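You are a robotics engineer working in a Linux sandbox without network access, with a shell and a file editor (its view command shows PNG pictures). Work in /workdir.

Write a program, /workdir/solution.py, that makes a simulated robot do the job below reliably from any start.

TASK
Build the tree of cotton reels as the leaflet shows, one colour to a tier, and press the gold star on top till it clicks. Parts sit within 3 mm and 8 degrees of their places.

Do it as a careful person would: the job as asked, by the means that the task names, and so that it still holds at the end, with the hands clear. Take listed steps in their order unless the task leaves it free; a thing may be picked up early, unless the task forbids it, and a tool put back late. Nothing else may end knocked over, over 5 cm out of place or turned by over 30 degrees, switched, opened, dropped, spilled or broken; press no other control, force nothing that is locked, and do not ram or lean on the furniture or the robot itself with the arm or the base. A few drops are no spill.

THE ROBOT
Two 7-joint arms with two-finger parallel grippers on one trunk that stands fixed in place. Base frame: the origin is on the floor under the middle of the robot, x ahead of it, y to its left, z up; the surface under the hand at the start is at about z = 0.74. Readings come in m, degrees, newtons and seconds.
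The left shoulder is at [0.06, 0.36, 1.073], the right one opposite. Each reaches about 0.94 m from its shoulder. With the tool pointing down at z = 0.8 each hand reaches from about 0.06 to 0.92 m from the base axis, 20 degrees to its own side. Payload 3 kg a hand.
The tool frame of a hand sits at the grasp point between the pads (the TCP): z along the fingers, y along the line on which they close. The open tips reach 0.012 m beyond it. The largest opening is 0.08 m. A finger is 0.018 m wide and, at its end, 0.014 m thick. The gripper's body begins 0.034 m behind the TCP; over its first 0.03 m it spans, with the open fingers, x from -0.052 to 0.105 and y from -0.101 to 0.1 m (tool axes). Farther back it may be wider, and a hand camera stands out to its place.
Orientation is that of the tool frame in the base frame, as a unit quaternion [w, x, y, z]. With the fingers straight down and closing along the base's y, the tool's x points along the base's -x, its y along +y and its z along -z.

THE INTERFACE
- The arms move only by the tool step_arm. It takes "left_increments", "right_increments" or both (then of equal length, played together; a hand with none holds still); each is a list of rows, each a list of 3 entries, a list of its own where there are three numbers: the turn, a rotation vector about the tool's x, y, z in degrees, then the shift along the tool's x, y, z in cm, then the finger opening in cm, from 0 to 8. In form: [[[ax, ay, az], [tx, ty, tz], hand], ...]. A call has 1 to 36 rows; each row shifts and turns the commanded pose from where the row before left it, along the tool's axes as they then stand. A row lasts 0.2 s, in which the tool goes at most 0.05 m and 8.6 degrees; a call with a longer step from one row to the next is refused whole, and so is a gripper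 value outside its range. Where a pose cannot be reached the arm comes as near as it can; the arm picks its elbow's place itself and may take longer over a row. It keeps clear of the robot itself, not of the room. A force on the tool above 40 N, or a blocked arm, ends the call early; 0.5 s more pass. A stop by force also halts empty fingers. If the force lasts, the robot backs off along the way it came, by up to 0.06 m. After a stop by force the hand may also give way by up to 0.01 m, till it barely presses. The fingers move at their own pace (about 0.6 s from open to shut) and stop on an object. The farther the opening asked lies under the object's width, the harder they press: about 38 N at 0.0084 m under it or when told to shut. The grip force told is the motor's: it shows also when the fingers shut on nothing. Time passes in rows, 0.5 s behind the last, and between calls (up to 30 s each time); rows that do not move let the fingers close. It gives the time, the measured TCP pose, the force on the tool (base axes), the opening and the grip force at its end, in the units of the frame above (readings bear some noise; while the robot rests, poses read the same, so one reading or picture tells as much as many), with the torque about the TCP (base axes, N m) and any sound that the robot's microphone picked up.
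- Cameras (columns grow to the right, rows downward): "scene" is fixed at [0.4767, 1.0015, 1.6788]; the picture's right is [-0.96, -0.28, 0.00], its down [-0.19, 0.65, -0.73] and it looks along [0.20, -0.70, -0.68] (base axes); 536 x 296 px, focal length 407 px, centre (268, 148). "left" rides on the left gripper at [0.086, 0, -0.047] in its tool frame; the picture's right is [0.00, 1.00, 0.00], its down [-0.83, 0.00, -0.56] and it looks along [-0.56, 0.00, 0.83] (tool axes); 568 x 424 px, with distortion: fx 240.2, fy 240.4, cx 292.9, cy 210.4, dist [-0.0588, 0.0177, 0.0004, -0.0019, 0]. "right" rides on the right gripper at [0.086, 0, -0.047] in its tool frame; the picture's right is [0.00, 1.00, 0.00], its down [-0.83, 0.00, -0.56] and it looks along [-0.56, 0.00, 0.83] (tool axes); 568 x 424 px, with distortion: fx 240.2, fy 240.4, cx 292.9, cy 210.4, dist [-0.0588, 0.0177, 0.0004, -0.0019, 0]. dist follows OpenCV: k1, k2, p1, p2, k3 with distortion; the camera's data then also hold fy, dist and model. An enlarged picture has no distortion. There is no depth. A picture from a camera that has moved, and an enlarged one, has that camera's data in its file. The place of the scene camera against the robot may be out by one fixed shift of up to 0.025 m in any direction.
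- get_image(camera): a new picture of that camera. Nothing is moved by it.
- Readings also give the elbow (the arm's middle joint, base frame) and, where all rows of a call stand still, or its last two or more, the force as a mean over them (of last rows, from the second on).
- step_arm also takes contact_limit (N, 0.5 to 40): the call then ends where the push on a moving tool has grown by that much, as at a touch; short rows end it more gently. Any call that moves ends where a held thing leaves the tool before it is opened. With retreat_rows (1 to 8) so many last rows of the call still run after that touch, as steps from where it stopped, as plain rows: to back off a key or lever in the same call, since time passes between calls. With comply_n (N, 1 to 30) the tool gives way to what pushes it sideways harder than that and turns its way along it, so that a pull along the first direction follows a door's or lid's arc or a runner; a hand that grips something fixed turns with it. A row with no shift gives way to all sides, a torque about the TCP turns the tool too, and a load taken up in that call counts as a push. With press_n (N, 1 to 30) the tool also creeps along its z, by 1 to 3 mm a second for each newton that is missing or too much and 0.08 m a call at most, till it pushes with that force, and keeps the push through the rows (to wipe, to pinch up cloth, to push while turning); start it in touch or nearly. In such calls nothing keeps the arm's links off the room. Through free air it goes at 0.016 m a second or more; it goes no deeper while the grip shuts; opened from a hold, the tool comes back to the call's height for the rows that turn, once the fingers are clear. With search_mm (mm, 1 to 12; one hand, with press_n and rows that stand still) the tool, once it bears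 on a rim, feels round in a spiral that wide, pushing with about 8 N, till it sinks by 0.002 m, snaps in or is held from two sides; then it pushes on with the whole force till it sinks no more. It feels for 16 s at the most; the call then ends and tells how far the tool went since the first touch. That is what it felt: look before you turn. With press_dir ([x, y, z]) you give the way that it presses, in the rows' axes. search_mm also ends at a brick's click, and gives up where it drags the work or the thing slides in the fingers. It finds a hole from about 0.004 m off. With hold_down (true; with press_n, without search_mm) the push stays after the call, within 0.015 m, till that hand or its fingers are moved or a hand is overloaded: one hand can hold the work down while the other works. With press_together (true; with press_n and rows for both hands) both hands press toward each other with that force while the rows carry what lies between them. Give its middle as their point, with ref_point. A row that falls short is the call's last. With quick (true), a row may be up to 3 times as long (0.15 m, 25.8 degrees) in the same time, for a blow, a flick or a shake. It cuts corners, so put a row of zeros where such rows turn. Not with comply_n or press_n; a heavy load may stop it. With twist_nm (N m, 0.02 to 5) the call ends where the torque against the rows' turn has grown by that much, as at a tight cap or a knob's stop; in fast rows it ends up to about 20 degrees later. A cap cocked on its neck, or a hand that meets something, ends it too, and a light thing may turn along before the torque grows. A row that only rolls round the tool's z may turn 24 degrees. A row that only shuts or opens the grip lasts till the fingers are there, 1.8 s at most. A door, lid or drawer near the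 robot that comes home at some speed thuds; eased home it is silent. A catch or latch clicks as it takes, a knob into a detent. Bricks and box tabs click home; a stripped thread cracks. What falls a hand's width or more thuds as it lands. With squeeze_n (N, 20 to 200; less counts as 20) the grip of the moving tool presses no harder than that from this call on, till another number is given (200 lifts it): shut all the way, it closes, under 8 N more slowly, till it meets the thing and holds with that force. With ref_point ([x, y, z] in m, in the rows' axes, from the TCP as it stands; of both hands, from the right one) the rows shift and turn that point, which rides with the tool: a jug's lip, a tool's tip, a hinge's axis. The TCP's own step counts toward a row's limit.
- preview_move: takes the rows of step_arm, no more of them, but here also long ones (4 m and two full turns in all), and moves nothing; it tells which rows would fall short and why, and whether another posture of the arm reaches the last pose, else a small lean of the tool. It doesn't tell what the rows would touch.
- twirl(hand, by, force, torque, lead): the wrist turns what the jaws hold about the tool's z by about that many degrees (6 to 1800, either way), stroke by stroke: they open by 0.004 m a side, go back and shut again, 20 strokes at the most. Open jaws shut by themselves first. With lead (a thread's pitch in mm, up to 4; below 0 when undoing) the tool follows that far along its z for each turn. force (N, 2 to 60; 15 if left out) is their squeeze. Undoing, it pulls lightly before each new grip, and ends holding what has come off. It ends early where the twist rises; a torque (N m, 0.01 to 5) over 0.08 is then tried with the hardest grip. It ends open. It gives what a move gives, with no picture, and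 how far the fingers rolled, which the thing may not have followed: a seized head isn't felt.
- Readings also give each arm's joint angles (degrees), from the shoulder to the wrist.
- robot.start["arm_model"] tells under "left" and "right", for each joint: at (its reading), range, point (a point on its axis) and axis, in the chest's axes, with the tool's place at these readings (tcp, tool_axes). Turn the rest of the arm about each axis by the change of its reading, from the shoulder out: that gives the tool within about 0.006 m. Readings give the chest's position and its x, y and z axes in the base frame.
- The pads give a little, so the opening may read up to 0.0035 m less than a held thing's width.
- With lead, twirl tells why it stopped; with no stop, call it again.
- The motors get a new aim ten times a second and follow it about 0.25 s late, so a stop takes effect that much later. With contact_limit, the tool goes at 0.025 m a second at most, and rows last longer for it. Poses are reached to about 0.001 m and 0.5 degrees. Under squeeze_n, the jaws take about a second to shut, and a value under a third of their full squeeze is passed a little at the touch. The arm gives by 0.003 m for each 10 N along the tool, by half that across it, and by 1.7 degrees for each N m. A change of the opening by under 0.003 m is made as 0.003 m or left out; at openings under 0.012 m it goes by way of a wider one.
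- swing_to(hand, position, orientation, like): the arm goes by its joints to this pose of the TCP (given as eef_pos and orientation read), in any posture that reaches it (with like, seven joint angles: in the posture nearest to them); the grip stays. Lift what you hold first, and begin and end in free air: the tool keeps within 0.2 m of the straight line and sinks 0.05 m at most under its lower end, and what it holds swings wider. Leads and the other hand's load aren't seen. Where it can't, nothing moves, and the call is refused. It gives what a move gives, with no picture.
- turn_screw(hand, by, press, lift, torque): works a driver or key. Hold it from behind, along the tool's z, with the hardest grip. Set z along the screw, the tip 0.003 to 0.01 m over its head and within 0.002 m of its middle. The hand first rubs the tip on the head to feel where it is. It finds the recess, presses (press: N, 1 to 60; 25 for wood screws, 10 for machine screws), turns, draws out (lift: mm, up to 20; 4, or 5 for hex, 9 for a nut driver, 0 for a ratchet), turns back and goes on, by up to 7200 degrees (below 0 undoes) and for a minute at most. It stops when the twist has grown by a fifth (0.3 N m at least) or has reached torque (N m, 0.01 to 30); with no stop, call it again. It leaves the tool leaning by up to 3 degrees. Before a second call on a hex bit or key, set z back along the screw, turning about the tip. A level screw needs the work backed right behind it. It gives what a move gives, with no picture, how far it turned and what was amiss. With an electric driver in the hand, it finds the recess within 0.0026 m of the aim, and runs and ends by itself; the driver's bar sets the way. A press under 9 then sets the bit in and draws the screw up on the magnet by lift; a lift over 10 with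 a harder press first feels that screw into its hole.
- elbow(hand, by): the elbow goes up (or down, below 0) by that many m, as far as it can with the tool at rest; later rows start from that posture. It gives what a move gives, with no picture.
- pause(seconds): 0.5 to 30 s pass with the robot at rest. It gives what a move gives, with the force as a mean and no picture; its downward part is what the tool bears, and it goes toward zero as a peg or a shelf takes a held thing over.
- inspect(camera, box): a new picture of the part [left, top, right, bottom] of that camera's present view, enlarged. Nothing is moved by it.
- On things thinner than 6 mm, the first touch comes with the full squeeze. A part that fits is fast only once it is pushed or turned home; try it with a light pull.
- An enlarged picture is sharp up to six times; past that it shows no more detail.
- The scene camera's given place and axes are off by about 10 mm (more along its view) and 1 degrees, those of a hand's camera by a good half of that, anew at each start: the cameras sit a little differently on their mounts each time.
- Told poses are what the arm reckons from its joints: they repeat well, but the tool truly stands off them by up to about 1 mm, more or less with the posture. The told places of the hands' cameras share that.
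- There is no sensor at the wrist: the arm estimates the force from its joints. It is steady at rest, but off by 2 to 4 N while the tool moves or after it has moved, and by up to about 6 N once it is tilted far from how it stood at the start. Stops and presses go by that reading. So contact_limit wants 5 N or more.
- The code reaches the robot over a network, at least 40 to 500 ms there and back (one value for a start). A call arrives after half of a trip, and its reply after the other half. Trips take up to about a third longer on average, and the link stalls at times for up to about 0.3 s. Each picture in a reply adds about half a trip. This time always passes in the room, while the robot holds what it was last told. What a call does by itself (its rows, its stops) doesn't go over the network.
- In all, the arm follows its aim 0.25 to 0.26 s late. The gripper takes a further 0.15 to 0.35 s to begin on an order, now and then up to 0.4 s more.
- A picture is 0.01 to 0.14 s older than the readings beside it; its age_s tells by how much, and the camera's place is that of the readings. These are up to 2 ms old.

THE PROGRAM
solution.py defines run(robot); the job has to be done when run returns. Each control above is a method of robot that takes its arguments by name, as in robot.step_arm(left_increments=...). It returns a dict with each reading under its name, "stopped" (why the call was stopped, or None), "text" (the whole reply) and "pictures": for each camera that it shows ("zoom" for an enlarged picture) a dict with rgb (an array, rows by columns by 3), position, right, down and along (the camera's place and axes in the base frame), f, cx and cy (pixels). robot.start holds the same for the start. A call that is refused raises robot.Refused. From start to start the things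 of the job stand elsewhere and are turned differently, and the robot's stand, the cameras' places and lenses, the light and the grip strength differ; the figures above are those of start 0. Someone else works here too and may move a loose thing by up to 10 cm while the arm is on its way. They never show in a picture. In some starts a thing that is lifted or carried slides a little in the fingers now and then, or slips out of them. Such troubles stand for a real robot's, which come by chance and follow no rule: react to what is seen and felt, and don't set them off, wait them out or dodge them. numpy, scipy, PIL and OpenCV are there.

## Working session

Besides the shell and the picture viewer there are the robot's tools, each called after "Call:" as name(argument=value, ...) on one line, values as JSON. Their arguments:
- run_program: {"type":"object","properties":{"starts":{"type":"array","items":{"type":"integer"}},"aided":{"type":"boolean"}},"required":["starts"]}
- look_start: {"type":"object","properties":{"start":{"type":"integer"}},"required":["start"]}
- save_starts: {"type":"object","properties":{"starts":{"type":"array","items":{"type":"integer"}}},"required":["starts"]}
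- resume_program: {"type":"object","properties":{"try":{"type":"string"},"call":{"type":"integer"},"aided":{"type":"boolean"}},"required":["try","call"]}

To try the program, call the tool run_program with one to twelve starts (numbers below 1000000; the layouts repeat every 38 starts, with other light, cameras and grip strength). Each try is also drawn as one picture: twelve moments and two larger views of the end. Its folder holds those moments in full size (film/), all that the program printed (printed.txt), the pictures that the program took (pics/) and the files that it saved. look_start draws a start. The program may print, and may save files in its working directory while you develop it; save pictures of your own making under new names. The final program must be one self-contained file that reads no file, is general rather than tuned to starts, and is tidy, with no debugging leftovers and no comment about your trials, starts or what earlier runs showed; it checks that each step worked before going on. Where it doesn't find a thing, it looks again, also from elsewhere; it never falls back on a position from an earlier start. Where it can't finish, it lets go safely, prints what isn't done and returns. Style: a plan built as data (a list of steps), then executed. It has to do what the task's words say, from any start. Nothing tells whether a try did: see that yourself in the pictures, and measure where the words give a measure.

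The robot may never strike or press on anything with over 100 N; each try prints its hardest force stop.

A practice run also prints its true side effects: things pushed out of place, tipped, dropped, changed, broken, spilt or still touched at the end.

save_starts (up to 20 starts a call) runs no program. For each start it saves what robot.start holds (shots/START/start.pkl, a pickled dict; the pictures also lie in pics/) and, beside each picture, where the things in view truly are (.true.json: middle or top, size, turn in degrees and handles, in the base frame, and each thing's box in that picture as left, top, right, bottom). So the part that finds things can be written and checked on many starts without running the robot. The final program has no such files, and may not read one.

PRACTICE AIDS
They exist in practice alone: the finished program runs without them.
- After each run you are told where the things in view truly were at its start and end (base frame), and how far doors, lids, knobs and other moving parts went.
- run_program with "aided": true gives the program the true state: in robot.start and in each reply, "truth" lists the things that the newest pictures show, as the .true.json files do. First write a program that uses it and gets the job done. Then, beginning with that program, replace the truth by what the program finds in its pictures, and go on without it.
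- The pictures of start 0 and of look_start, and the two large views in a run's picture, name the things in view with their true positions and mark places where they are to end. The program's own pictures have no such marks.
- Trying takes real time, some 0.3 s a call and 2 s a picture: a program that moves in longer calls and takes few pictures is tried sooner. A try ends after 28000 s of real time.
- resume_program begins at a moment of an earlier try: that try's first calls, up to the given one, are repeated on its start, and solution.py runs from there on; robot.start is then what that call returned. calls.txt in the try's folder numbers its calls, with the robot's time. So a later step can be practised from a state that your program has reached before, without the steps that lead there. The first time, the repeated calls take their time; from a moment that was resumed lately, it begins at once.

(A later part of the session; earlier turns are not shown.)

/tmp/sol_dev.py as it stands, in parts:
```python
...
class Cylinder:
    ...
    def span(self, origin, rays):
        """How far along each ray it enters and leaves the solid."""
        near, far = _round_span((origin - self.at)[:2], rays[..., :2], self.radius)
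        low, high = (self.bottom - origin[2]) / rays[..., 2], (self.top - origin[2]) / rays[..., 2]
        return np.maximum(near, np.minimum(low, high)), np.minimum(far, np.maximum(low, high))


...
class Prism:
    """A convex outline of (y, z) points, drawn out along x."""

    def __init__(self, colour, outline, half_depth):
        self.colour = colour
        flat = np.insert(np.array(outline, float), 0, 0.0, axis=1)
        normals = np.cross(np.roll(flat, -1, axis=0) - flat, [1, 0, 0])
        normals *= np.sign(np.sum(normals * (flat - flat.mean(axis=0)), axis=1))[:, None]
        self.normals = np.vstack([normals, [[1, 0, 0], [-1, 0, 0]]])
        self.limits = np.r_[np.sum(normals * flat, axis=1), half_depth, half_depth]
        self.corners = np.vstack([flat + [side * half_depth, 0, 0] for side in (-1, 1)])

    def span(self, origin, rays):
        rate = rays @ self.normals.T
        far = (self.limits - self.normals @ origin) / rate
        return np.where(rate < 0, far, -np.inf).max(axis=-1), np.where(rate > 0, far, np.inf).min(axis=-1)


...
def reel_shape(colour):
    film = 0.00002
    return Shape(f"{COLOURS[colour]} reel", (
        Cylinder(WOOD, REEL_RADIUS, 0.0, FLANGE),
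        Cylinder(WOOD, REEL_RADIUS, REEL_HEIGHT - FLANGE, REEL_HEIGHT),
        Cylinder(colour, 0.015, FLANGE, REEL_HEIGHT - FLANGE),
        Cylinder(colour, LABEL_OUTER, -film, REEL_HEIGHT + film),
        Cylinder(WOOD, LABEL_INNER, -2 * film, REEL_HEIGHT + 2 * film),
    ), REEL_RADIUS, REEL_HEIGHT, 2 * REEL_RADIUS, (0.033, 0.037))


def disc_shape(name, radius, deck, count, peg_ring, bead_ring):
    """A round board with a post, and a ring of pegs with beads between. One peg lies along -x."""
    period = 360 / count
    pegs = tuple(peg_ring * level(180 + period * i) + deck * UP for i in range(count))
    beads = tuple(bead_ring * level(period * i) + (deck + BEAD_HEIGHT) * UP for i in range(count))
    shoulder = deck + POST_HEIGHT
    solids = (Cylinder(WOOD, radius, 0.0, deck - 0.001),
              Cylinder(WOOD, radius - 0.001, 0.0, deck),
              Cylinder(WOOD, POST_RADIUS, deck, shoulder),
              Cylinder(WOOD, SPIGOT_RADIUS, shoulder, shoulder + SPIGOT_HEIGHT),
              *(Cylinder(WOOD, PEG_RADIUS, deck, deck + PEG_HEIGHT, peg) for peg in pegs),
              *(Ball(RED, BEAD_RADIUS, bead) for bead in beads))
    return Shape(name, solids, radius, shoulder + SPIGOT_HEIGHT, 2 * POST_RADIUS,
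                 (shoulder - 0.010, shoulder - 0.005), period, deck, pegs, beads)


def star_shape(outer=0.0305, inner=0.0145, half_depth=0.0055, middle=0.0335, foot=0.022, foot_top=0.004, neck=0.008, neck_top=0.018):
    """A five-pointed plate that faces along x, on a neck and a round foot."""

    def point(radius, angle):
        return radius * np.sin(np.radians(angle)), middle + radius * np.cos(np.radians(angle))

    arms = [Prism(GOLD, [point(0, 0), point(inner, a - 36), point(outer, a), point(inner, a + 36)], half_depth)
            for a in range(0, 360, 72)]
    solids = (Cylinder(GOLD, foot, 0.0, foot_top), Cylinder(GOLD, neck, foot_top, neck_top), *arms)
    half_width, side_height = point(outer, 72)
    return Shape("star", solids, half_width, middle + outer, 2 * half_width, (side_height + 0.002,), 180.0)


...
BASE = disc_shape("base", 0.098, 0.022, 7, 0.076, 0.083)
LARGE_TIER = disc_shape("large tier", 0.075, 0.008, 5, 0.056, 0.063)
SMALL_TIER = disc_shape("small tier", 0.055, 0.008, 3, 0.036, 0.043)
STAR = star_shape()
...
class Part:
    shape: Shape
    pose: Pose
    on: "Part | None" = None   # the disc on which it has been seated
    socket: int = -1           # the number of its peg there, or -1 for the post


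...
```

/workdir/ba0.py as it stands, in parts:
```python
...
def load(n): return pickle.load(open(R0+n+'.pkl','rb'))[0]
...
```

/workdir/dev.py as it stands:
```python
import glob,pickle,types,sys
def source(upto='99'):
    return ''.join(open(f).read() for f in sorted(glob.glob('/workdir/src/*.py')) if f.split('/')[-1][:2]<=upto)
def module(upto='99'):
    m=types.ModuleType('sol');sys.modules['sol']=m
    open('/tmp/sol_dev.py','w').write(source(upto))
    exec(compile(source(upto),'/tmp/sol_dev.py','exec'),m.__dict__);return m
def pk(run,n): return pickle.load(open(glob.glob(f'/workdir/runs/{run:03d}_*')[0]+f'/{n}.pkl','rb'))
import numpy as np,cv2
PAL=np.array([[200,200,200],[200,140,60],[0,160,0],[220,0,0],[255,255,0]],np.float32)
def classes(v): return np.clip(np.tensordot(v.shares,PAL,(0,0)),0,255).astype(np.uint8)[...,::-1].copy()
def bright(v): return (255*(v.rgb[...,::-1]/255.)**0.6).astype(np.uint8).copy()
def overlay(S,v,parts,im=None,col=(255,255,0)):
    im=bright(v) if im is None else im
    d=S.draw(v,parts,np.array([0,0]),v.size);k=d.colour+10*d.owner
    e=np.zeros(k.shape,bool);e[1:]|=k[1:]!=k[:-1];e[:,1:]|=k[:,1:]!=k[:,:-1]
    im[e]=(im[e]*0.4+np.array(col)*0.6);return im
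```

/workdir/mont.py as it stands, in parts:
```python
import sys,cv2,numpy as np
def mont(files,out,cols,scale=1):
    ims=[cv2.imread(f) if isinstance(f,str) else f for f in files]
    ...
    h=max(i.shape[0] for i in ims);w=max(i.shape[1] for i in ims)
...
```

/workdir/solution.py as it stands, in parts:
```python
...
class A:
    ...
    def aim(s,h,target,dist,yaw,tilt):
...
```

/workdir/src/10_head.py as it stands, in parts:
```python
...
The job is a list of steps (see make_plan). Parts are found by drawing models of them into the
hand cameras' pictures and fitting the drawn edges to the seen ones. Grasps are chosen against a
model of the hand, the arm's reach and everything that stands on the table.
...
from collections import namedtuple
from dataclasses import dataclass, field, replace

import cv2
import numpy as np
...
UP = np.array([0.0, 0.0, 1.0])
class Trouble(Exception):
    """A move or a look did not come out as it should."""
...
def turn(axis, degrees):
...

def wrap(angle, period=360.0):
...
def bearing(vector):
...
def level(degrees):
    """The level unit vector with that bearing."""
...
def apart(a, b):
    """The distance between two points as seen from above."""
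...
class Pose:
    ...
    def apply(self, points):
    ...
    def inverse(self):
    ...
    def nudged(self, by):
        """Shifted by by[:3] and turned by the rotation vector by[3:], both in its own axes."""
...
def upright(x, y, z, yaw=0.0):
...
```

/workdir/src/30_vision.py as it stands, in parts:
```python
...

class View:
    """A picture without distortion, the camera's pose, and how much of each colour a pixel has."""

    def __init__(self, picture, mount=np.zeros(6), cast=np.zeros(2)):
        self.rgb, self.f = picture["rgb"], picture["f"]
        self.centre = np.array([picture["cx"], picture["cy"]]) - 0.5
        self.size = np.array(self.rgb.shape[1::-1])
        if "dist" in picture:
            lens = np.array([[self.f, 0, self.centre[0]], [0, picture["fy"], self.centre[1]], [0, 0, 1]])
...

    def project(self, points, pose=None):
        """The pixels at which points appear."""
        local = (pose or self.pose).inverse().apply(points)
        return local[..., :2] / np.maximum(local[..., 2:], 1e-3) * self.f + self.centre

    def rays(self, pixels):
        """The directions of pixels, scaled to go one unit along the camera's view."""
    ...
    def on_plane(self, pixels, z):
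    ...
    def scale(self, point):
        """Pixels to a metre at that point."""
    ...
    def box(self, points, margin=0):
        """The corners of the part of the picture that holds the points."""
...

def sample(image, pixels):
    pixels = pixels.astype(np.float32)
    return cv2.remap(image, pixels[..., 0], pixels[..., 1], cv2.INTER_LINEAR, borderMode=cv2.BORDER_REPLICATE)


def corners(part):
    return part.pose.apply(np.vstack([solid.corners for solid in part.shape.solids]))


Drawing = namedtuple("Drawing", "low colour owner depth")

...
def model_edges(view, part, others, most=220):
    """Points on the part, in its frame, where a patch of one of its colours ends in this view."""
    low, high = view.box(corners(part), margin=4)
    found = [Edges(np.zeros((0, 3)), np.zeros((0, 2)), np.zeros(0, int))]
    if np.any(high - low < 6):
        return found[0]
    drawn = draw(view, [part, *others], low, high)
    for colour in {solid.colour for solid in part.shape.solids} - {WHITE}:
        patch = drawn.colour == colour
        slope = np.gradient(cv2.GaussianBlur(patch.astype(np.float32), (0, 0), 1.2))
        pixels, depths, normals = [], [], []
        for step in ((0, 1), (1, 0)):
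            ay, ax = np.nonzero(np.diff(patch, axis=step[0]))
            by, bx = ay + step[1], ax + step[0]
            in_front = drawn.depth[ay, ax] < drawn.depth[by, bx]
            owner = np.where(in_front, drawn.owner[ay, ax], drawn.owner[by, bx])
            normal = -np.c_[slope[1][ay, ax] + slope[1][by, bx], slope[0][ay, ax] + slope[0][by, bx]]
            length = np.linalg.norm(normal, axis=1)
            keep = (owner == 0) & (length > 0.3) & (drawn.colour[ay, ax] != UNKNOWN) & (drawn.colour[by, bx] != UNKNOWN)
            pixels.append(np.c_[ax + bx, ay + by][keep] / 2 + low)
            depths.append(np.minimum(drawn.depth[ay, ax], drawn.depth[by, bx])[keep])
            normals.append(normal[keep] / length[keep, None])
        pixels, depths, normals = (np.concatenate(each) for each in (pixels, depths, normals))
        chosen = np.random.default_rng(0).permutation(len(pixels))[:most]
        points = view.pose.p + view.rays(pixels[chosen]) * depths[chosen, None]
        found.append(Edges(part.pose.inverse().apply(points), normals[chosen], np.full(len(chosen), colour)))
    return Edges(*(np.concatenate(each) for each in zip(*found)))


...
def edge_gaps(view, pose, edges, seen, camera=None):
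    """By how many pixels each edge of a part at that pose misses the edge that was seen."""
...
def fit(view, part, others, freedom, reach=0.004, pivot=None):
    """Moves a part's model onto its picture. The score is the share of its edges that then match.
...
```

View /workdir/v/a.png

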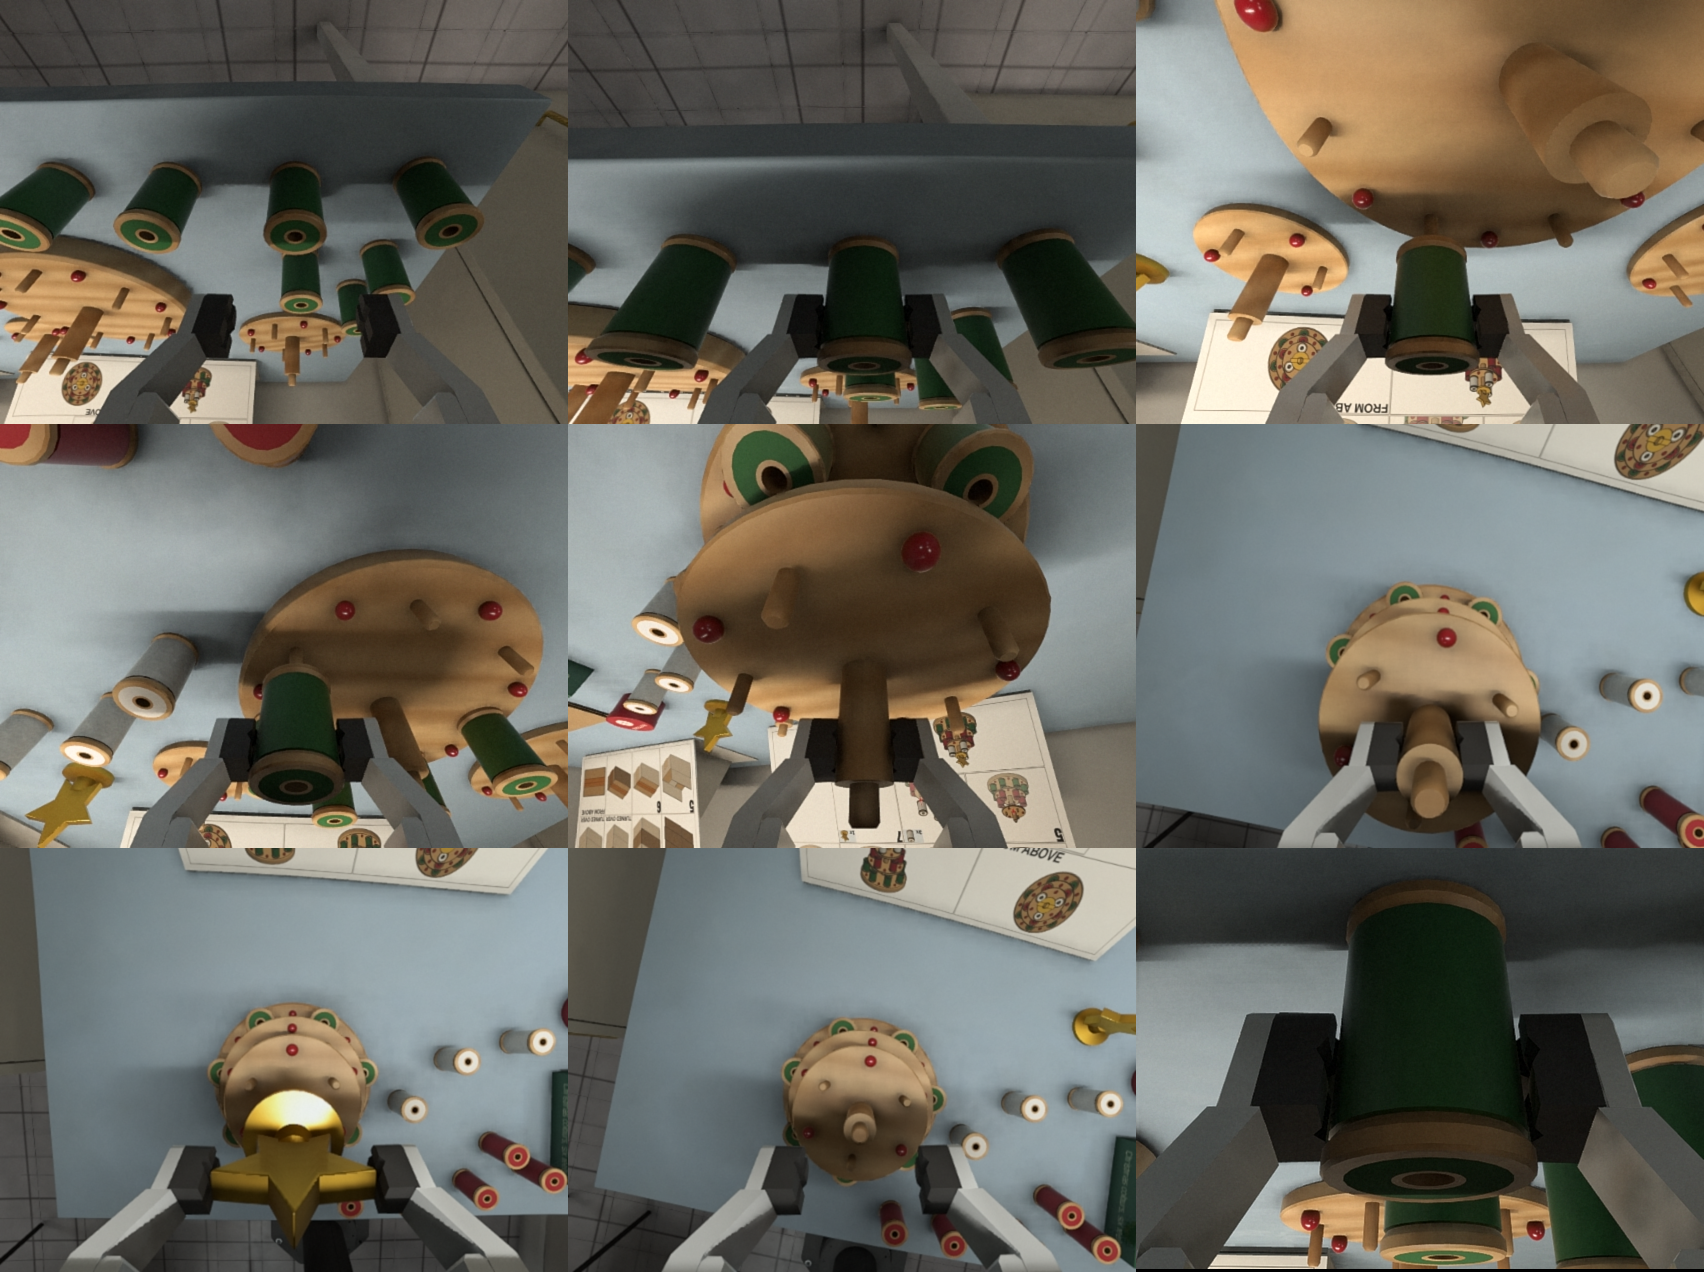

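```bash
cd /workdir && cp solution.py exp_old.py && python3 - <<'EOF'
import re
p='src/10_head.py';s=open(p).read()
s=s.replace("from dataclasses import dataclass, field, replace\n","from dataclasses import dataclass, field, replace\nfrom functools import cache\n")
open(p,'w').write(s)
EOF
cat > src/20_parts.py <<'EOF'
# ---------------------------------------------------------------------------------------------
# The parts of the kit. A part's frame lies in the middle of its underside, with z up its axis.
# ---------------------------------------------------------------------------------------------

COLOURS = ("white", "wood", "green", "red", "gold")
WHITE, WOOD, GREEN, RED, GOLD, UNKNOWN = range(6)


def circle(radius, z=0.0, count=24):
    return np.array([radius * level(360 * i / count) + z * UP for i in range(count)])


class Cylinder:
    def __init__(self, colour, radius, bottom, top, at=(0.0, 0.0)):
        self.colour, self.radius, self.bottom, self.top = colour, radius, bottom, top
        self.at = np.array([at[0], at[1], 0.0])
        self.corners = self.at + np.vstack([circle(1.01 * radius, z) for z in (bottom, top)])

    def span(self, origin, rays):
        """How far along each ray it enters and leaves the solid."""
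        near, far = round_span((origin - self.at)[:2], rays[..., :2], self.radius)
        low, high = (self.bottom - origin[2]) / rays[..., 2], (self.top - origin[2]) / rays[..., 2]
        return np.maximum(near, np.minimum(low, high)), np.minimum(far, np.maximum(low, high))


class Ball:
    def __init__(self, colour, radius, at):
        self.colour, self.radius, self.at = colour, radius, at
        self.corners = at + np.vstack([circle(1.1 * radius, z, 8) for z in (-radius, radius)])

    def span(self, origin, rays):
        return round_span(origin - self.at, rays, self.radius)


class Prism:
    """A convex outline of (y, z) points, drawn out along x."""

    def __init__(self, colour, outline, half_depth):
        self.colour = colour
        flat = np.insert(np.array(outline, float), 0, 0.0, axis=1)
        normals = np.cross(np.roll(flat, -1, axis=0) - flat, [1, 0, 0])
        normals *= np.sign(np.sum(normals * (flat - flat.mean(axis=0)), axis=1))[:, None]
        self.normals = np.vstack([normals, [[1, 0, 0], [-1, 0, 0]]])
        self.limits = np.r_[np.sum(normals * flat, axis=1), half_depth, half_depth]
        self.corners = np.vstack([flat + [side * half_depth, 0, 0] for side in (-1, 1)])

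    def span(self, origin, rays):
        rate = rays @ self.normals.T
        far = (self.limits - self.normals @ origin) / rate
        return np.where(rate < 0, far, -np.inf).max(axis=-1), np.where(rate > 0, far, np.inf).min(axis=-1)


def round_span(origin, rays, radius):
    a, b = np.sum(rays * rays, axis=-1), rays @ origin
    root = np.sqrt(b * b - a * (origin @ origin - radius * radius))
    return (-b - root) / a, (-b + root) / a


@dataclass(frozen=True, eq=False)
class Shape:
    name: str
    solids: tuple
    radius: float = 0.0
    height: float = 0.0
    grip_width: float = 0.0
    grip_heights: tuple = ()   # where the pads may take it, the best first
    period: float = 0.0        # the turn after which it looks the same; 0 for a reel
    deck: float = 0.0          # the height of the face on which reels stand
    pegs: tuple = ()
    beads: tuple = ()


REEL_RADIUS, REEL_HEIGHT, FLANGE = 0.016, 0.044, 0.003
PEG_RADIUS, PEG_HEIGHT = 0.0032, 0.018
POST_RADIUS, POST_HEIGHT = 0.010, 0.045
SPIGOT_RADIUS, SPIGOT_HEIGHT = 0.005, 0.012
BEAD_RADIUS, BEAD_HEIGHT = 0.0045, 0.0035
THREAD_RADIUS, LABEL_INNER, LABEL_OUTER = 0.015, 0.0056, 0.0125


def reel_shape(colour):
    film = 0.00002
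    return Shape(f"{COLOURS[colour]} reel", (
        Cylinder(WOOD, REEL_RADIUS, 0.0, FLANGE),
        Cylinder(WOOD, REEL_RADIUS, REEL_HEIGHT - FLANGE, REEL_HEIGHT),
        Cylinder(colour, THREAD_RADIUS, FLANGE, REEL_HEIGHT - FLANGE),
        Cylinder(colour, LABEL_OUTER, -film, REEL_HEIGHT + film),
        Cylinder(WOOD, LABEL_INNER, -2 * film, REEL_HEIGHT + 2 * film),
    ), REEL_RADIUS, REEL_HEIGHT, 2 * REEL_RADIUS, (0.033, 0.038))


def disc_shape(name, radius, deck, chamfer, count, peg_ring, bead_ring):
    """A round board with a post, and a ring of pegs with beads between. One peg lies along -x."""
    period = 360 / count
    pegs = tuple(peg_ring * level(180 + period * i) + deck * UP for i in range(count))
    beads = tuple(bead_ring * level(period * i) + (deck + BEAD_HEIGHT) * UP for i in range(count))
    shoulder = deck + POST_HEIGHT
    solids = (Cylinder(WOOD, radius, 0.0, deck - chamfer),
              Cylinder(WOOD, radius - chamfer, 0.0, deck),
              Cylinder(WOOD, POST_RADIUS, deck, shoulder),
              Cylinder(WOOD, SPIGOT_RADIUS, shoulder, shoulder + SPIGOT_HEIGHT),
              *(Cylinder(WOOD, PEG_RADIUS, deck, deck + PEG_HEIGHT, peg) for peg in pegs),
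              *(Ball(RED, BEAD_RADIUS, bead) for bead in beads))
    return Shape(name, solids, radius, shoulder + SPIGOT_HEIGHT, 2 * POST_RADIUS,
                 (shoulder - 0.010, shoulder - 0.005), period, deck, pegs, beads)


def star_shape(outer=0.0302, inner=0.0144, middle=0.0339):
    """A five-pointed plate that faces along x, on a neck and a round foot."""

    def point(radius, angle):
        return radius * np.sin(np.radians(angle)), middle + radius * np.cos(np.radians(angle))

    arms = [Prism(GOLD, [point(0, 0), point(inner, a - 36), point(outer, a), point(inner, a + 36)], 0.0055)
            for a in range(0, 360, 72)]
    solids = (Cylinder(GOLD, 0.0256, 0.0, 0.005), Cylinder(GOLD, 0.009, 0.005, 0.018), *arms)
    half_width, side_height = point(outer, 72)
    return Shape("star", solids, half_width, middle + outer, 2 * half_width, (side_height + 0.002,), 180.0)


REELS = {colour: reel_shape(colour) for colour in (GREEN, RED, WHITE)}
BASE = disc_shape("base", 0.098, 0.022, 0.003, 7, 0.076, 0.083)
LARGE_TIER = disc_shape("large tier", 0.075, 0.008, 0.001, 5, 0.056, 0.063)
SMALL_TIER = disc_shape("small tier", 0.055, 0.008, 0.001, 3, 0.036, 0.043)
STAR = star_shape()

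# What the leaflet shows, from the bottom up: each disc, its reels, and what goes on its post.
LEAFLET = ((BASE, REELS[GREEN], LARGE_TIER), (LARGE_TIER, REELS[RED], SMALL_TIER), (SMALL_TIER, REELS[WHITE], STAR))
KIT = {shape: count for disc, reel, cover in LEAFLET for shape, count in ((reel, len(disc.pegs)), (cover, 1))}
POST = -1


@dataclass(eq=False)
class Part:
    shape: Shape
    pose: Pose
    on: "Part | None" = None   # the disc on which it has been seated

    @property
    def corners(self):
        return self.pose.apply(np.vstack([solid.corners for solid in self.shape.solids]))

    @property
    def middle(self):
        return self.pose.apply(self.shape.height / 2 * UP)


EOF
python3 - <<'EOF'
p='/workdir/src/30_vision.py';s=open(p).read()
a=s.index('class View:');b=s.index('    def project(')
c=s.index('def sample(');d=s.index('Drawing = namedtuple')
head=s[:a]
cam='''class Camera:
    def __init__(self, pose, f, centre, size):
        self.pose, self.f, self.centre, self.size = pose, f, np.array(centre), np.array(size)

'''+s[b:c]
view='''def told_camera(picture):
    axes = np.array([picture["right"], picture["down"], picture["along"]]).T
    pose = Pose(np.array(picture["position"]), Rotation.from_matrix(axes).as_matrix())
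    return pose, picture["f"], (picture["cx"] - 0.5, picture["cy"] - 0.5), picture["rgb"].shape[1::-1]


class View(Camera):
    """An enlarged picture, its camera, and how much of each colour of the kit each pixel has."""

    def __init__(self, picture, mount=np.zeros(6), cast=np.zeros(2)):
        super().__init__(*told_camera(picture))
        self.told, self.pose = self.pose, self.pose.nudged(mount)
        self.rgb = picture["rgb"]
        log = np.log(cv2.GaussianBlur(self.rgb.astype(np.float32), (0, 0), 0.7) + 3)
        self.tint = log[..., ::2] - log[..., 1:2] - cast.astype(np.float32)
        self.shares = colour_shares(self.tint[..., 0], self.tint[..., 1])


def colour_shares(red_by_green, blue_by_green):
    def rises(value, at, width):
        return np.clip((value - at) / width + 0.5, 0, 1)

    red = rises(red_by_green + 0.5 * blue_by_green, 0.45, 0.5) * rises(red_by_green, 0.3, 0.2)
    green = rises(-red_by_green - 0.6 * blue_by_green, 0.45, 0.6) * rises(-red_by_green, -0.05, 0.3)
    warm = rises(red_by_green - blue_by_green, 0.35, 0.4) * (1 - red) * (1 - green)
    gold = warm * rises(-blue_by_green, 0.85, 0.4)
    return np.stack([np.clip(1 - red - green - warm, 0, 1), warm - gold, green, red, gold])


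def sample(image, pixels):
    pixels = pixels.astype(np.float32)
    return cv2.remap(image, pixels[..., 0], pixels[..., 1], cv2.INTER_LINEAR)


'''
rest=s[d:].replace('corners(part)','part.corners').replace(' - {WHITE}','')
open(p,'w').write(head+cam+view+rest)
EOF
cat > src/40_search.py <<'EOF'
# ---------------------------------------------------------------------------------------------
# Finding parts whose place is not known
# ---------------------------------------------------------------------------------------------

STANDING = np.array([0.004, 0.004, 0.0007, 0.3, 0.3, 4.0])   # freedom of a part on a level face
GOOD_FIT = 0.4


@cache
def postures(shape, fallen):
    """The ways in which a part may stand, or lie, over a point of the ground."""
    if fallen:
        lying = turn("y", 90)
        return [upright(0, 0, REEL_RADIUS, yaw) @ Pose(lying @ (-shape.height / 2 * UP), lying)
                for yaw in range(0, 180, 10)]
    if not shape.period:
        return [upright(0, 0, 0)]
    count = round(np.radians(shape.period) * shape.radius / 0.005)
    return [upright(0, 0, 0, shape.period * ((i + 0.5) / count - 0.5)) for i in range(count)]


@cache
def marks(shape, posture):
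    """For each of its colours, points just inside and just outside the edges that show from above."""
    above = Camera(Pose(2 * UP, turn("x", 180)), 3000, (200, 200), (400, 400))
    edges = model_edges(above, Part(shape, posture), [], most=48)
    points = posture.apply(edges.points)
    outward = 0.0016 * np.insert(edges.normals, 2, 0.0, axis=1) @ above.pose.R.T
    return {colour: ((points - outward)[edges.colours == colour], (points + outward)[edges.colours == colour])
            for colour in np.unique(edges.colours)}


def likely_parts(view, shapes, centre, radius, fallen=False):
    """Slides each shape's marks over the level ground round centre. Gives (contrast, part) pairs."""
    cell, layer = 0.0015, 0.003
    half, rim = round(radius / cell), round((max(shape.radius for shape in shapes) + 0.02) / cell)
    steps = np.arange(-half - rim, half + rim + 1) * cell
    grid = centre + np.stack(np.meshgrid(steps, steps, [0.0], indexing="ij"), axis=-1)[:, :, 0]

    @cache
    def plan_view(colour, height):
        return sample(view.shares[colour], view.project(grid + height * layer * UP))

    def mean_share(colour, points):
        total = np.zeros((2 * half + 1, 2 * half + 1), np.float32)
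        for i, j, height in np.round(points / [cell, cell, layer]).astype(int):
            total += plan_view(colour, height)[rim + i:rim + i + 2 * half + 1, rim + j:rim + j + 2 * half + 1]
        return total / len(points)

    found = []
    for shape in shapes:
        poses = postures(shape, fallen)
        contrasts = np.array([np.min([mean_share(colour, inside) - mean_share(colour, outside)
                                      for colour, (inside, outside) in marks(shape, pose).items()], axis=0)
                              for pose in poses])
        best = contrasts.max(axis=0)
        for i, j in np.argwhere((best > 0.2) & (best == ndimage.maximum_filter(best, 13))):
            pose = poses[contrasts[:, i, j].argmax()].shifted(grid[rim + i, rim + j])
            found.append((best[i, j], Part(shape, pose)))
    return sorted(found, key=lambda pair: -pair[0])


def fit_on_ground(view, part, others, reach=0.004):
    """Fits a part that stands or lies on something level."""
    return fit(view, part, others, STANDING, reach, Pose(part.middle))


def find_parts(view, shapes, centre, radius, known, fallen=False):
    """The parts of these shapes, other than the known ones, that the view shows on the ground round centre."""
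    found = []
    for _, part in likely_parts(view, shapes, centre, radius, fallen):
        if any(np.linalg.norm(part.middle - other.middle) < 0.024 for other in (*found, *known)):
            continue
        turns = (0, 45, -45, 90) if part.shape is STAR else (0,)
        best = max((fit_on_ground(view, replace(part, pose=part.pose @ upright(0, 0, 0, by)), [*found, *known])
                    for by in turns), key=lambda each: each.score)
        if best.score > GOOD_FIT:
            found.append(replace(part, pose=best.pose))
    return found


def solve_mount(sightings, base_pose, height_freedom):
    """Where a camera truly sits on its hand, and where the base is, from its beads in several views.

    Also gives by how far the beads' edges then miss.
    """
    freedom = np.array([0.006, 0.006, 0.006, 0.8, 0.8, 0.8, 0.02, 0.02, height_freedom, 5.0])

    def unpack(x):
        x = x * freedom
        return x[:6], base_pose.nudged([*x[6:9], 0, 0, x[9]])

    def misses(x):
        mount, pose = unpack(x)
        return np.concatenate([edge_gaps(view, pose, each.edges, each.seen, view.told.nudged(mount))
                               [each.edges.colours == RED] / view.scale(pose.p) for view, each in sightings])

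    best = least_squares(lambda x: np.r_[misses(x) / 0.001, x], np.zeros(10), loss="soft_l1").x
    return *unpack(best), float(np.sqrt(np.mean(misses(best) ** 2)))


EOF
cat > src/50_hand.py <<'EOF'
# ---------------------------------------------------------------------------------------------
# The hands
# ---------------------------------------------------------------------------------------------

DOWN = np.diag([-1.0, 1.0, -1.0])
WRIST_BEHIND, WRIST_ASIDE, WRIST_REACH = 0.207, 0.088, 0.712
ROLL_RANGE = (-200.0, 95.0)
ROW_SHIFT, ROW_TURN = 0.04, 7.5


@dataclass(frozen=True, eq=False)
class Stance:
    """A pose of a hand whose fingers close on a level line.

    At yaw 0 the camera is on the robot's side. Tilt swings the fingertips away from the camera's side.
    """
    p: np.ndarray
    yaw: float
    tilt: float

    @property
    def pose(self):
        return Pose(self.p, hand_axes(self.yaw, self.tilt))

    def shifted(self, shift):
        return replace(self, p=self.p + shift)

    def at_least(self, z):
        return self.shifted(max(0.0, z - self.p[2]) * UP)

    def steps_to(self, other, shift=ROW_SHIFT):
        """The stances on the straight way to the other, a row apart."""
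        count = int(np.ceil(max(1, np.linalg.norm(other.p - self.p) / shift,
                                np.hypot(other.yaw - self.yaw, other.tilt - self.tilt) / ROW_TURN)))
        return [Stance(self.p + share * (other.p - self.p), self.yaw + share * (other.yaw - self.yaw),
                       self.tilt + share * (other.tilt - self.tilt)) for share in np.arange(1, count + 1) / count]


@cache
def hand_axes(yaw, tilt):
    return turn("z", yaw) @ turn("y", -tilt) @ DOWN


def box_points(x, y, z, spacing=0.006):
    """Points all over the faces of a box."""
    axes = [np.linspace(*side, int(abs(side[1] - side[0]) / spacing) + 2) for side in (x, y, z)]
    points = np.stack(np.meshgrid(*axes, indexing="ij"), axis=-1)
    outer = np.ones(points.shape[:3], bool)
    outer[1:-1, 1:-1, 1:-1] = False
    return points[outer]


@cache
def hand_points(opening):
    """The hand's outside in the tool frame: fingers, palm, wrist and camera."""
    gap = opening / 2
    finger = np.vstack([box_points((-0.009, 0.009), (gap, gap + 0.014), (0.002, 0.012), 0.004),
                        box_points((-0.009, 0.009), (gap, gap + 0.018), (-0.009, 0.002)),
                        box_points((-0.010, 0.010), (gap + 0.004, gap + 0.026), (-0.034, -0.012))])
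    return np.vstack([finger, finger * [1, -1, 1],
                      box_points((-0.022, 0.022), (-0.104, 0.104), (-0.045, -0.034)),
                      box_points((-0.032, 0.032), (-0.104, 0.104), (-0.110, -0.045), 0.009),
                      box_points((-0.045, 0.045), (-0.045, 0.045), (-0.200, -0.110), 0.012),
                      box_points((-0.052, -0.030), (-0.030, 0.030), (-0.085, -0.045)),
                      box_points((0.030, 0.080), (-0.020, 0.020), (-0.090, -0.058)),
                      box_points((0.080, 0.108), (-0.020, 0.020), (-0.090, -0.047))])


@cache
def finger_shape(opening):
    """What the fingers may hide from the hand's camera."""
    outline = np.array([(-0.001, 0.014), (0.016, 0.014), (0.032, -0.022), (0.032, -0.06), (-0.001, -0.06)])
    return Shape("fingers", tuple(Prism(UNKNOWN, (outline + [opening / 2, 0]) * [side, 1], 0.012) for side in (1, -1)))


class Hand:
    def __init__(self, robot, name):
        self.robot, self.name = robot, name
        self.side = 1 if name == "left" else -1
        self.reading = robot.start
        self.shoulder = np.array(robot.start["chest position"]) + [0.06, 0.36 * self.side, 0.0]
        self.rest = Stance(self.shoulder + [0.38, 0.02 * self.side, -0.02], 0.0, 0.0)
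        told, *self.lens = told_camera(robot.start["pictures"][name])
        self.eye = self.pose.inverse() @ told
        self.mount, self.cast = np.zeros(6), np.zeros(2)
        self.opening = self.width
        self.heard = ""
        self.resync()

    @property
    def pose(self):
        w, x, y, z = self.reading[f"{self.name}_orientation"]
        return Pose(np.array(self.reading[f"{self.name}_eef_pos"]), Rotation.from_quat([x, y, z, w]).as_matrix())

    @property
    def width(self):
        return self.reading[f"{self.name}_gripper_width"]

    def fingers(self, pose=None):
        return Part(finger_shape(round(self.width, 3)), pose or self.pose)

    def resync(self):
        """Takes the measured pose for the commanded one, which the rows are counted from."""
        self.commanded = self.pose
        yaw, pitch, _ = Rotation.from_matrix(self.pose.R @ DOWN).as_euler("ZYX", degrees=True)
        about = self.heading(self.pose.p) + self.side * self.reading[f"{self.name}_joint angles"][6]
        self.aim = Stance(self.pose.p, about + wrap(yaw - about), -pitch)

    # What the arm can reach

    def heading(self, point):
        return bearing(point - self.shoulder)

    def wrist(self, stance):
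        """How far the wrist would be from the shoulder, and about how far it would be rolled."""
        axes = stance.pose.R
        back = axes.T @ (self.shoulder - stance.p + WRIST_BEHIND * axes[:, 2])
        about = stance.yaw - self.heading(stance.p)
        return (np.hypot(np.hypot(back[0], back[1]) - WRIST_ASIDE, back[2]),
                self.side * (about + wrap(bearing(back) - about)))

    def reaches(self, stance):
        stretch, roll = self.wrist(stance)
        return stretch <= WRIST_REACH and ROLL_RANGE[0] <= roll <= ROLL_RANGE[1]

    def drawn_in(self, stance):
        """The stance, moved toward the shoulder as far as the arm's length asks."""
        for _ in range(4):
            stance = stance.shifted(-max(0.0, self.wrist(stance)[0] - WRIST_REACH) * level(self.heading(stance.p)))
        return stance

    # Moving

    def follow(self, stances, **options):
        """Plays a row for each stance. Gives the reason if the robot stopped them early."""
        for first in range(0, len(stances), 36):
            rows = []
            for self.aim in stances[first:first + 36]:
                step, self.commanded = self.commanded.inverse() @ self.aim.pose, self.aim.pose
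                rows.append([Rotation.from_matrix(step.R).as_rotvec(degrees=True).tolist(),
                             (100 * step.p).tolist(), 100 * self.opening])
            self.reading = self.robot.step_arm(**{f"{self.name}_increments": rows}, **options)
            text = self.reading["text"]
            self.heard += "".join(line for line in text.splitlines() if line.startswith("heard"))
            if self.reading["stopped"] or "out of reach" in text:
                self.resync()
                return self.reading["stopped"] or "out of reach"
        return None

    def move(self, *waypoints, shift=ROW_SHIFT, **options):
        """Goes straight from each waypoint to the next, through free air."""
        stances = []
        for start, end in zip((self.aim, *waypoints), waypoints):
            stances += start.steps_to(end, shift)
        stopped = self.follow(stances, **options)
        if stopped:
            raise Trouble(f"the {self.name} hand's move ended early: {stopped}")
        if np.linalg.norm(self.pose.p - self.aim.p) > 0.003:
            self.follow([self.aim] * 3)
            if np.linalg.norm(self.pose.p - self.aim.p) > 0.003:
                self.resync()

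    def trim(self, point):
        """Works off the last millimetre by which the arm has missed a point."""
        for _ in range(4):
            miss = point - self.pose.p
            if np.hypot(*miss[:2]) < 0.00035 and abs(miss[2]) < 0.002:
                return
            self.move(self.aim.shifted(miss * [1, 1, abs(miss[2]) > 0.002]))

    def lower(self, by, force, shift=0.005):
        """Goes down until that far or until it meets that force. Tells whether it met it."""
        start = self.aim
        stopped = self.follow(start.steps_to(start.shifted(-by * UP), shift), contact_limit=force)
        if stopped and "on the row's line" in stopped:
            self.aim = start.shifted((self.pose.p[2] - start.p[2]) * UP)
            self.commanded = self.aim.pose
        elif stopped:
            raise Trouble(f"the {self.name} hand's way down ended early: {stopped}")
        return bool(stopped)

    def feel_for_hole(self):
        self.follow([self.aim] * 6, press_n=8, search_mm=4, press_dir=(self.aim.pose.R.T @ -UP).tolist())

    def ease(self):
        """Takes the push off what the hand bears on."""
        self.follow(self.aim.steps_to(self.aim.at_least(self.pose.p[2])))

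    def set_opening(self, opening):
        self.opening = opening
        self.follow([self.aim] * 2)

    # Looking

    def camera(self, pose=None):
        return Camera((pose or self.pose) @ self.eye, *self.lens)

    def look(self, points):
        """An enlarged picture round the points, taken with the arm at rest."""
        camera = self.camera()
        low, high = camera.box(points, margin=14)
        if np.any(high - low < 20):
            raise Trouble(f"the {self.name} camera does not face what it should look at")
        for _ in range(4):
            before = self.pose
            self.reading = self.robot.inspect(camera=self.name, box=[*low.tolist(), *high.tolist()])
            if np.linalg.norm(self.pose.p - before.p) < 0.0006:
                break
        return View(self.reading["pictures"]["zoom"], self.mount, self.cast)

    def viewpoint(self, target, distance, swing=0.0, tilt=-20.0):
        """A stance from which the camera faces the target, tilted further where the arm is too short."""
        yaw = self.heading(target) + swing
        for tilt in np.arange(tilt, 21.0, 5.0):
            axes = hand_axes(yaw, tilt)
            stance = Stance(target - axes @ self.eye.apply(distance * UP), yaw, tilt)
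            if self.reaches(stance):
                break
        return self.drawn_in(stance)


EOF
cat > src/60_planning.py <<'EOF'
# ---------------------------------------------------------------------------------------------
# Choosing grasps
# ---------------------------------------------------------------------------------------------

MAP_LOW, MAP_SIZE, MAP_CELL = np.array([0.1, -0.9]), np.array([550, 900]), 0.002
MARGINS = (0.002, 0.004, 0.008, 0.012)
ROOM_COSTS = (np.inf, 4.0, 1.5, 0.4, 0.0)   # by the number of margins that are kept
CLUTTER_HEIGHT = 0.045
TILTS = (0, 8, 15, 22, -10, -20, -28, -35, -42, -48)
GRIP_GAP, RELEASE_GAP = 0.018, 0.010


def map_cells(points):
    cells = np.clip(np.round((points[..., :2] - MAP_LOW) / MAP_CELL).astype(int), 0, MAP_SIZE - 1)
    return cells[..., 0], cells[..., 1]


def map_points(z):
    return np.insert(np.moveaxis(np.indices(MAP_SIZE), 0, -1) * MAP_CELL + MAP_LOW, 2, z, axis=-1)


def grown(image, by):
    width = 2 * round(by / MAP_CELL) + 1
    return cv2.dilate(image, cv2.getStructuringElement(cv2.MORPH_ELLIPSE, (width, width)))


class Ground:
    """How high the table is built up at each place, by the known parts and by whatever else is there."""

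    def __init__(self, table, parts, bare):
        self.table = table
        heights = np.full(MAP_SIZE, table, np.float32)
        solids = [part.pose.apply(solid.corners) for part in parts for solid in part.shape.solids]
        for points in sorted(solids, key=lambda points: points[:, 2].max()):
            hull = cv2.convexHull(np.round(16 * (points[:, 1::-1] - MAP_LOW[::-1]) / MAP_CELL).astype(np.int32))
            cv2.fillConvexPoly(heights, hull, points[:, 2].max(), shift=4)
        self.covered = heights > table + 0.001
        self.clutter = ~bare & (grown(self.covered.astype(np.uint8), 0.008) == 0)
        self.layers = [grown(heights, margin) + margin / 2 for margin in MARGINS]

    def cost(self, points):
        """What speaks against bringing these points down from above: infinite if they would touch a part."""
        cells = map_cells(points)
        kept = sum(bool(np.all(points[:, 2] > layer[cells])) for layer in self.layers)
        in_clutter = np.sum(self.clutter[cells] & (points[:, 2] < self.table + CLUTTER_HEIGHT))
        return ROOM_COSTS[kept] + min(3.0, in_clutter / 20)

    def lift(self, points):
        """How far these points have to rise to pass over everything."""
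        tops = np.maximum(self.layers[-1][map_cells(points)], self.table + SMALL_TIER.height)
        return float(np.max(tops + 0.012 - points[:, 2]))

    def free_radius(self):
        """How far each cell is from anything but bare table."""
        return ndimage.distance_transform_edt(~(self.covered | self.clutter)) * MAP_CELL


def stance_cost(hand, stance, opening, ground):
    if not hand.reaches(stance):
        return np.inf
    stretch, roll = hand.wrist(stance)
    awkward = max(0.0, stretch - 0.69) * 50 + max(0.0, roll - 60, -185 - roll) / 25
    return (abs(stance.tilt) / 25 + abs(roll) / 150 + awkward
            + ground.cost(stance.pose.apply(hand_points(round(opening, 3)))))


def hand_yaws(hand, point, first=0.0, spacing=15.0):
    """The yaws, a spacing apart from the first, through which the wrist can roll at that point."""
    ends = hand.heading(point) + hand.side * np.array(ROLL_RANGE)
    return first + spacing * np.arange(np.ceil((ends.min() - first) / spacing), (ends.max() - first) / spacing)


def grasps(hand, part, ground, own_ground):
    """The (cost, stance) pairs in which the hand could take the part."""
    shape, opening = part.shape, part.shape.grip_width + GRIP_GAP
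    if part.pose.lean > 45:
        yaws = hand_yaws(hand, part.middle, bearing(part.pose.R[:, 2]), 180.0)
    else:
        yaws = hand_yaws(hand, part.middle, *((part.pose.yaw, 180.0) if shape is STAR else ()))
    for rank, height in enumerate(shape.grip_heights):
        point = part.pose.apply(height * UP)
        for stance in (Stance(point, yaw, tilt) for yaw in yaws for tilt in TILTS):
            cost = 0.7 * rank + stance_cost(hand, stance, opening, ground)
            if cost < np.inf and own_ground.cost(stance.pose.apply(hand_points(round(opening, 3)))) < np.inf:
                yield cost, stance


def stance_for(grip, goal, yaw):
    """The stance with that yaw which stands a part, held at the pose grip in the tool frame, on goal."""
    axis = DOWN @ grip.R[:, 2]
    tilt = round(float(np.degrees(np.arctan2(axis[0], axis[2]))), 2)
    return Stance(goal.p - hand_axes(yaw, tilt) @ grip.p, yaw, tilt)


def placings(hand, shape, grip, goal, ground, any_turn):
    """The (cost, stance) pairs in which the hand could put a part, held at the pose grip, on goal."""
    if any_turn:
        yaws = hand_yaws(hand, goal.p)
    else:
        yaws = hand_yaws(hand, goal.p, goal.yaw - (stance_for(grip, goal, 0.0).pose @ grip).yaw, shape.period)
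    stances = (stance_for(grip, goal, yaw) for yaw in yaws)
    costs = ((stance_cost(hand, stance, shape.grip_width + RELEASE_GAP, ground), stance) for stance in stances)
    return [pair for pair in costs if pair[0] < np.inf]


def best_placing(options, yaw, any_turn):
    """The best of the placings for a hand that comes with that yaw. A part is turned as little as may be."""
    per_degree = 1 / 200 if any_turn else 1 / 8
    return min(((cost + per_degree * abs(stance.yaw - yaw), stance) for cost, stance in options),
               key=lambda pair: pair[0], default=(np.inf, None))


Carry = namedtuple("Carry", "cost hand part grasp goal")
NO_CARRY = Carry(np.inf, None, None, None, None)


def best_carry(hand, part, options, goal, ground, any_turn):
    """The best of the grasp options for bringing the part to goal."""
    best, known = NO_CARRY, {}
    for cost, grasp in sorted(options, key=lambda pair: pair[0]):
        if cost >= best.cost:
            break
        grip = grasp.pose.inverse() @ part.pose
        key = tuple(np.round(np.r_[1000 * grip.p, 100 * grip.R[:, 2], 0 if any_turn else grasp.yaw]))
        if key not in known:
            known[key] = placings(hand, part.shape, grip, goal, ground, any_turn)
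        cost += best_placing(known[key], grasp.yaw, any_turn)[0]
        if cost < best.cost:
            best = Carry(cost, hand, part, grasp, goal)
    return best


EOF
cat > t5.py <<'EOF'
from dev import *
from mont import mont
import time
S=module();np.set_printoptions(precision=4,suppress=True,linewidth=150)
def undist(p):
    if 'dist' not in p: return p
    K=np.array([[p['f'],0,p['cx']-.5],[0,p['fy'],p['cy']-.5],[0,0,1]]);K2=K.copy();K2[1,1]=p['f']
    m=cv2.initUndistortRectifyMap(K,np.array(p['dist']),None,K2,p['rgb'].shape[1::-1],cv2.CV_32FC1)
    return dict(p,rgb=cv2.remap(p['rgb'],*m,cv2.INTER_CUBIC))
x=pickle.load(open('x0.pkl','rb'));ml=np.r_[x[:3],np.degrees(x[3:6])];mr=pickle.load(open('xr0.pkl','rb'))
ims=[]
for n in ['b1','b7','b3','g1','s0','s4']:
    v=S.View(undist(pk(7,n)[0]),ml if n[0]!='s' else mr);t=time.time()
    c=v.on_plane(v.centre,.74)
    L=S.likely_parts(v,[S.BASE,*S.KIT],c,.3);t1=time.time()-t
    print(n,[(round(float(s),2),p.shape.name[:5]) for s,p in L])
    F=S.find_parts(v,[S.BASE,*S.KIT],c,.3,[])
    print(t1,time.time()-t-t1,[(p.shape.name[:5],p.pose.p[:2].round(4).tolist(),round(p.pose.yaw)) for p in F])
    ims.append(overlay(S,v,F))
mont(ims,'v/a.png',3,1.1)
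EOF
python3 t5.py
```

```text
b1 [(0.92, 'green'), (0.87, 'red r'), (0.87, 'green'), (0.81, 'red r'), (0.79, 'green'), (0.64, 'base'), (0.6, 'white'), (0.58, 'white'), (0.51, 'small'), (0.44, 'star'), (0.39, 'large'), (0.37, 'white'), (0.37, 'white'), (0.34, 'green'), (0.32, 'white'), (0.31, 'white'), (0.31, 'white'), (0.29, 'green'), (0.27, 'small'), (0.27, 'green'), (0.26, 'white'), (0.25, 'small'), (0.24, 'small'), (0.23, 'small'), (0.23, 'small'), (0.23, 'small'), (0.23, 'small'), (0.23, 'small'), (0.22, 'small'), (0.22, 'small'), (0.22, 'small'), (0.22, 'small'), (0.22, 'red r'), (0.21, 'small'), (0.21, 'small'), (0.21, 'small'), (0.21, 'red r'), (0.21, 'small'), (0.2, 'small'), (0.2, 'red r'), (0.2, 'small')]
1.2506206035614014 1.4793672561645508 [('green', [0.5975, 0.1832], 0), ('red r', [0.5983, 0.0522], 0), ('green', [0.5989, 0.2556], 1), ('red r', [0.5969, -0.0201], 0), ('green', [0.6798, 0.3352], 0), ('base', [0.7473, 0.1203], 0), ('white', [0.7171, -0.0213], 0), ('white', [0.7732, -0.0839], 0), ('small', [0.8792, -0.034], 14), ('large', [0.8716, 0.3267], 23), ('white', [0.7962, -0.1769], 0), ('small', [0.5655, -0.0001], -46), ('small', [0.8463, -0.1135], -59)]
b7 [(0.86, 'green'), (0.85, 'red r'), (0.82, 'red r'), (0.81, 'green'), (0.78, 'red r'), (0.75, 'green'), (0.68, 'red r'), (0.61, 'green'), (0.59, 'green'), (0.59, 'base'), (0.49, 'white'), (0.49, 'green'), (0.48, 'small'), (0.46, 'large'), (0.4, 'white'), (0.39, 'white'), (0.35, 'white'), (0.34, 'star'), (0.33, 'green'), (0.32, 'white'), (0.31, 'green'), (0.3, 'white'), (0.29, 'white'), (0.29, 'white'), (0.29, 'white'), (0.28, 'white'), (0.27, 'green'), (0.25, 'small'), (0.25, 'green'), (0.24, 'white'), (0.23, 'green'), (0.22, 'small'), (0.21, 'small'), (0.2, 'white'), (0.2, 'small')]
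0.6678247451782227 1.2671689987182617 [('green', [0.5977, 0.1831], 0), ('red r', [0.5984, 0.0524], 0), ('red r', [0.597, -0.0198], 0), ('green', [0.5992, 0.2557], -1), ('red r', [0.6028, -0.1181], 0), ('green', [0.5997, 0.3313], 0), ('red r', [0.6555, -0.1533], 0), ('green', [0.68, 0.3355], 0), ('green', [0.6735, 0.403], 0), ('base', [0.7475, 0.1202], 0), ('white', [0.7167, -0.0212], 0), ('green', [0.7357, 0.3897], 0), ('small', [0.8794, -0.0343], 15), ('large', [0.8724, 0.327], 22), ('white', [0.7727, -0.0837], 0), ('white', [0.7953, -0.1761], 0), ('small', [0.6318, -0.1808], -5)]
b3 [(0.87, 'green'), (0.8, 'red r'), (0.69, 'red r'), (0.64, 'base'), (0.63, 'red r'), (0.61, 'small'), (0.46, 'large'), (0.37, 'star'), (0.37, 'white'), (0.36, 'white'), (0.34, 'white'), (0.32, 'white'), (0.31, 'white'), (0.29, 'white'), (0.28, 'small'), (0.26, 'white'), (0.26, 'small'), (0.26, 'small'), (0.25, 'small'), (0.24, 'small'), (0.23, 'small'), (0.23, 'small'), (0.23, 'green'), (0.23, 'small'), (0.23, 'small'), (0.23, 'green'), (0.22, 'small'), (0.22, 'small'), (0.21, 'small'), (0.21, 'small'), (0.21, 'red r'), (0.21, 'small'), (0.2, 'red r'), (0.2, 'small'), (0.2, 'red r')]
0.6492195129394531 1.345482587814331 [('green', [0.5971, 0.1827], 0), ('red r', [0.5982, 0.0516], 0), ('red r', [0.5968, -0.0206], 0), ('base', [0.7472, 0.1201], 0), ('red r', [0.6032, -0.1187], 0), ('small', [0.879, -0.034], 14), ('large', [0.871, 0.3262], 23), ('white', [0.7733, -0.084], 0), ('white', [0.7169, -0.0214], 0), ('white', [0.7965, -0.1761], 0)]
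g1 [(0.92, 'green'), (0.91, 'green'), (0.87, 'green'), (0.81, 'green'), (0.78, 'green'), (0.77, 'green'), (0.75, 'green'), (0.4, 'white'), (0.38, 'white'), (0.36, 'white'), (0.31, 'white'), (0.28, 'white'), (0.27, 'green'), (0.24, 'white'), (0.24, 'small'), (0.23, 'green'), (0.23, 'base')]
0.6351368427276611 0.8367276191711426 [('green', [0.6799, 0.3341], 1), ('green', [0.5964, 0.4074], 0), ('green', [0.5997, 0.3299], 0), ('green', [0.7353, 0.3878], 0), ('green', [0.6731, 0.4005], 0), ('green', [0.5974, 0.1816], 0), ('green', [0.599, 0.2543], 0), ('base', [0.7475, 0.1188], 0)]
s0 [(0.8, 'white'), (0.66, 'white'), (0.66, 'small'), (0.43, 'star'), (0.33, 'white'), (0.25, 'star'), (0.25, 'small'), (0.22, 'star'), (0.21, 'small'), (0.2, 'white')]
0.6366488933563232 0.9568638801574707 [('white', [0.7739, -0.0826], 0), ('white', [0.7968, -0.1739], 2), ('small', [0.8783, -0.0332], 14), ('white', [0.7179, -0.0198], 1)]
s4 [(0.64, 'white'), (0.6, 'small'), (0.56, 'white'), (0.56, 'white'), (0.36, 'star'), (0.24, 'small'), (0.22, 'small'), (0.21, 'star')]
0.6318759918212891 0.8341619968414307 [('white', [0.7183, -0.0205], 0), ('small', [0.8784, -0.0333], 14), ('white', [0.7968, -0.174], 0), ('white', [0.7738, -0.0827], 0)]
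```

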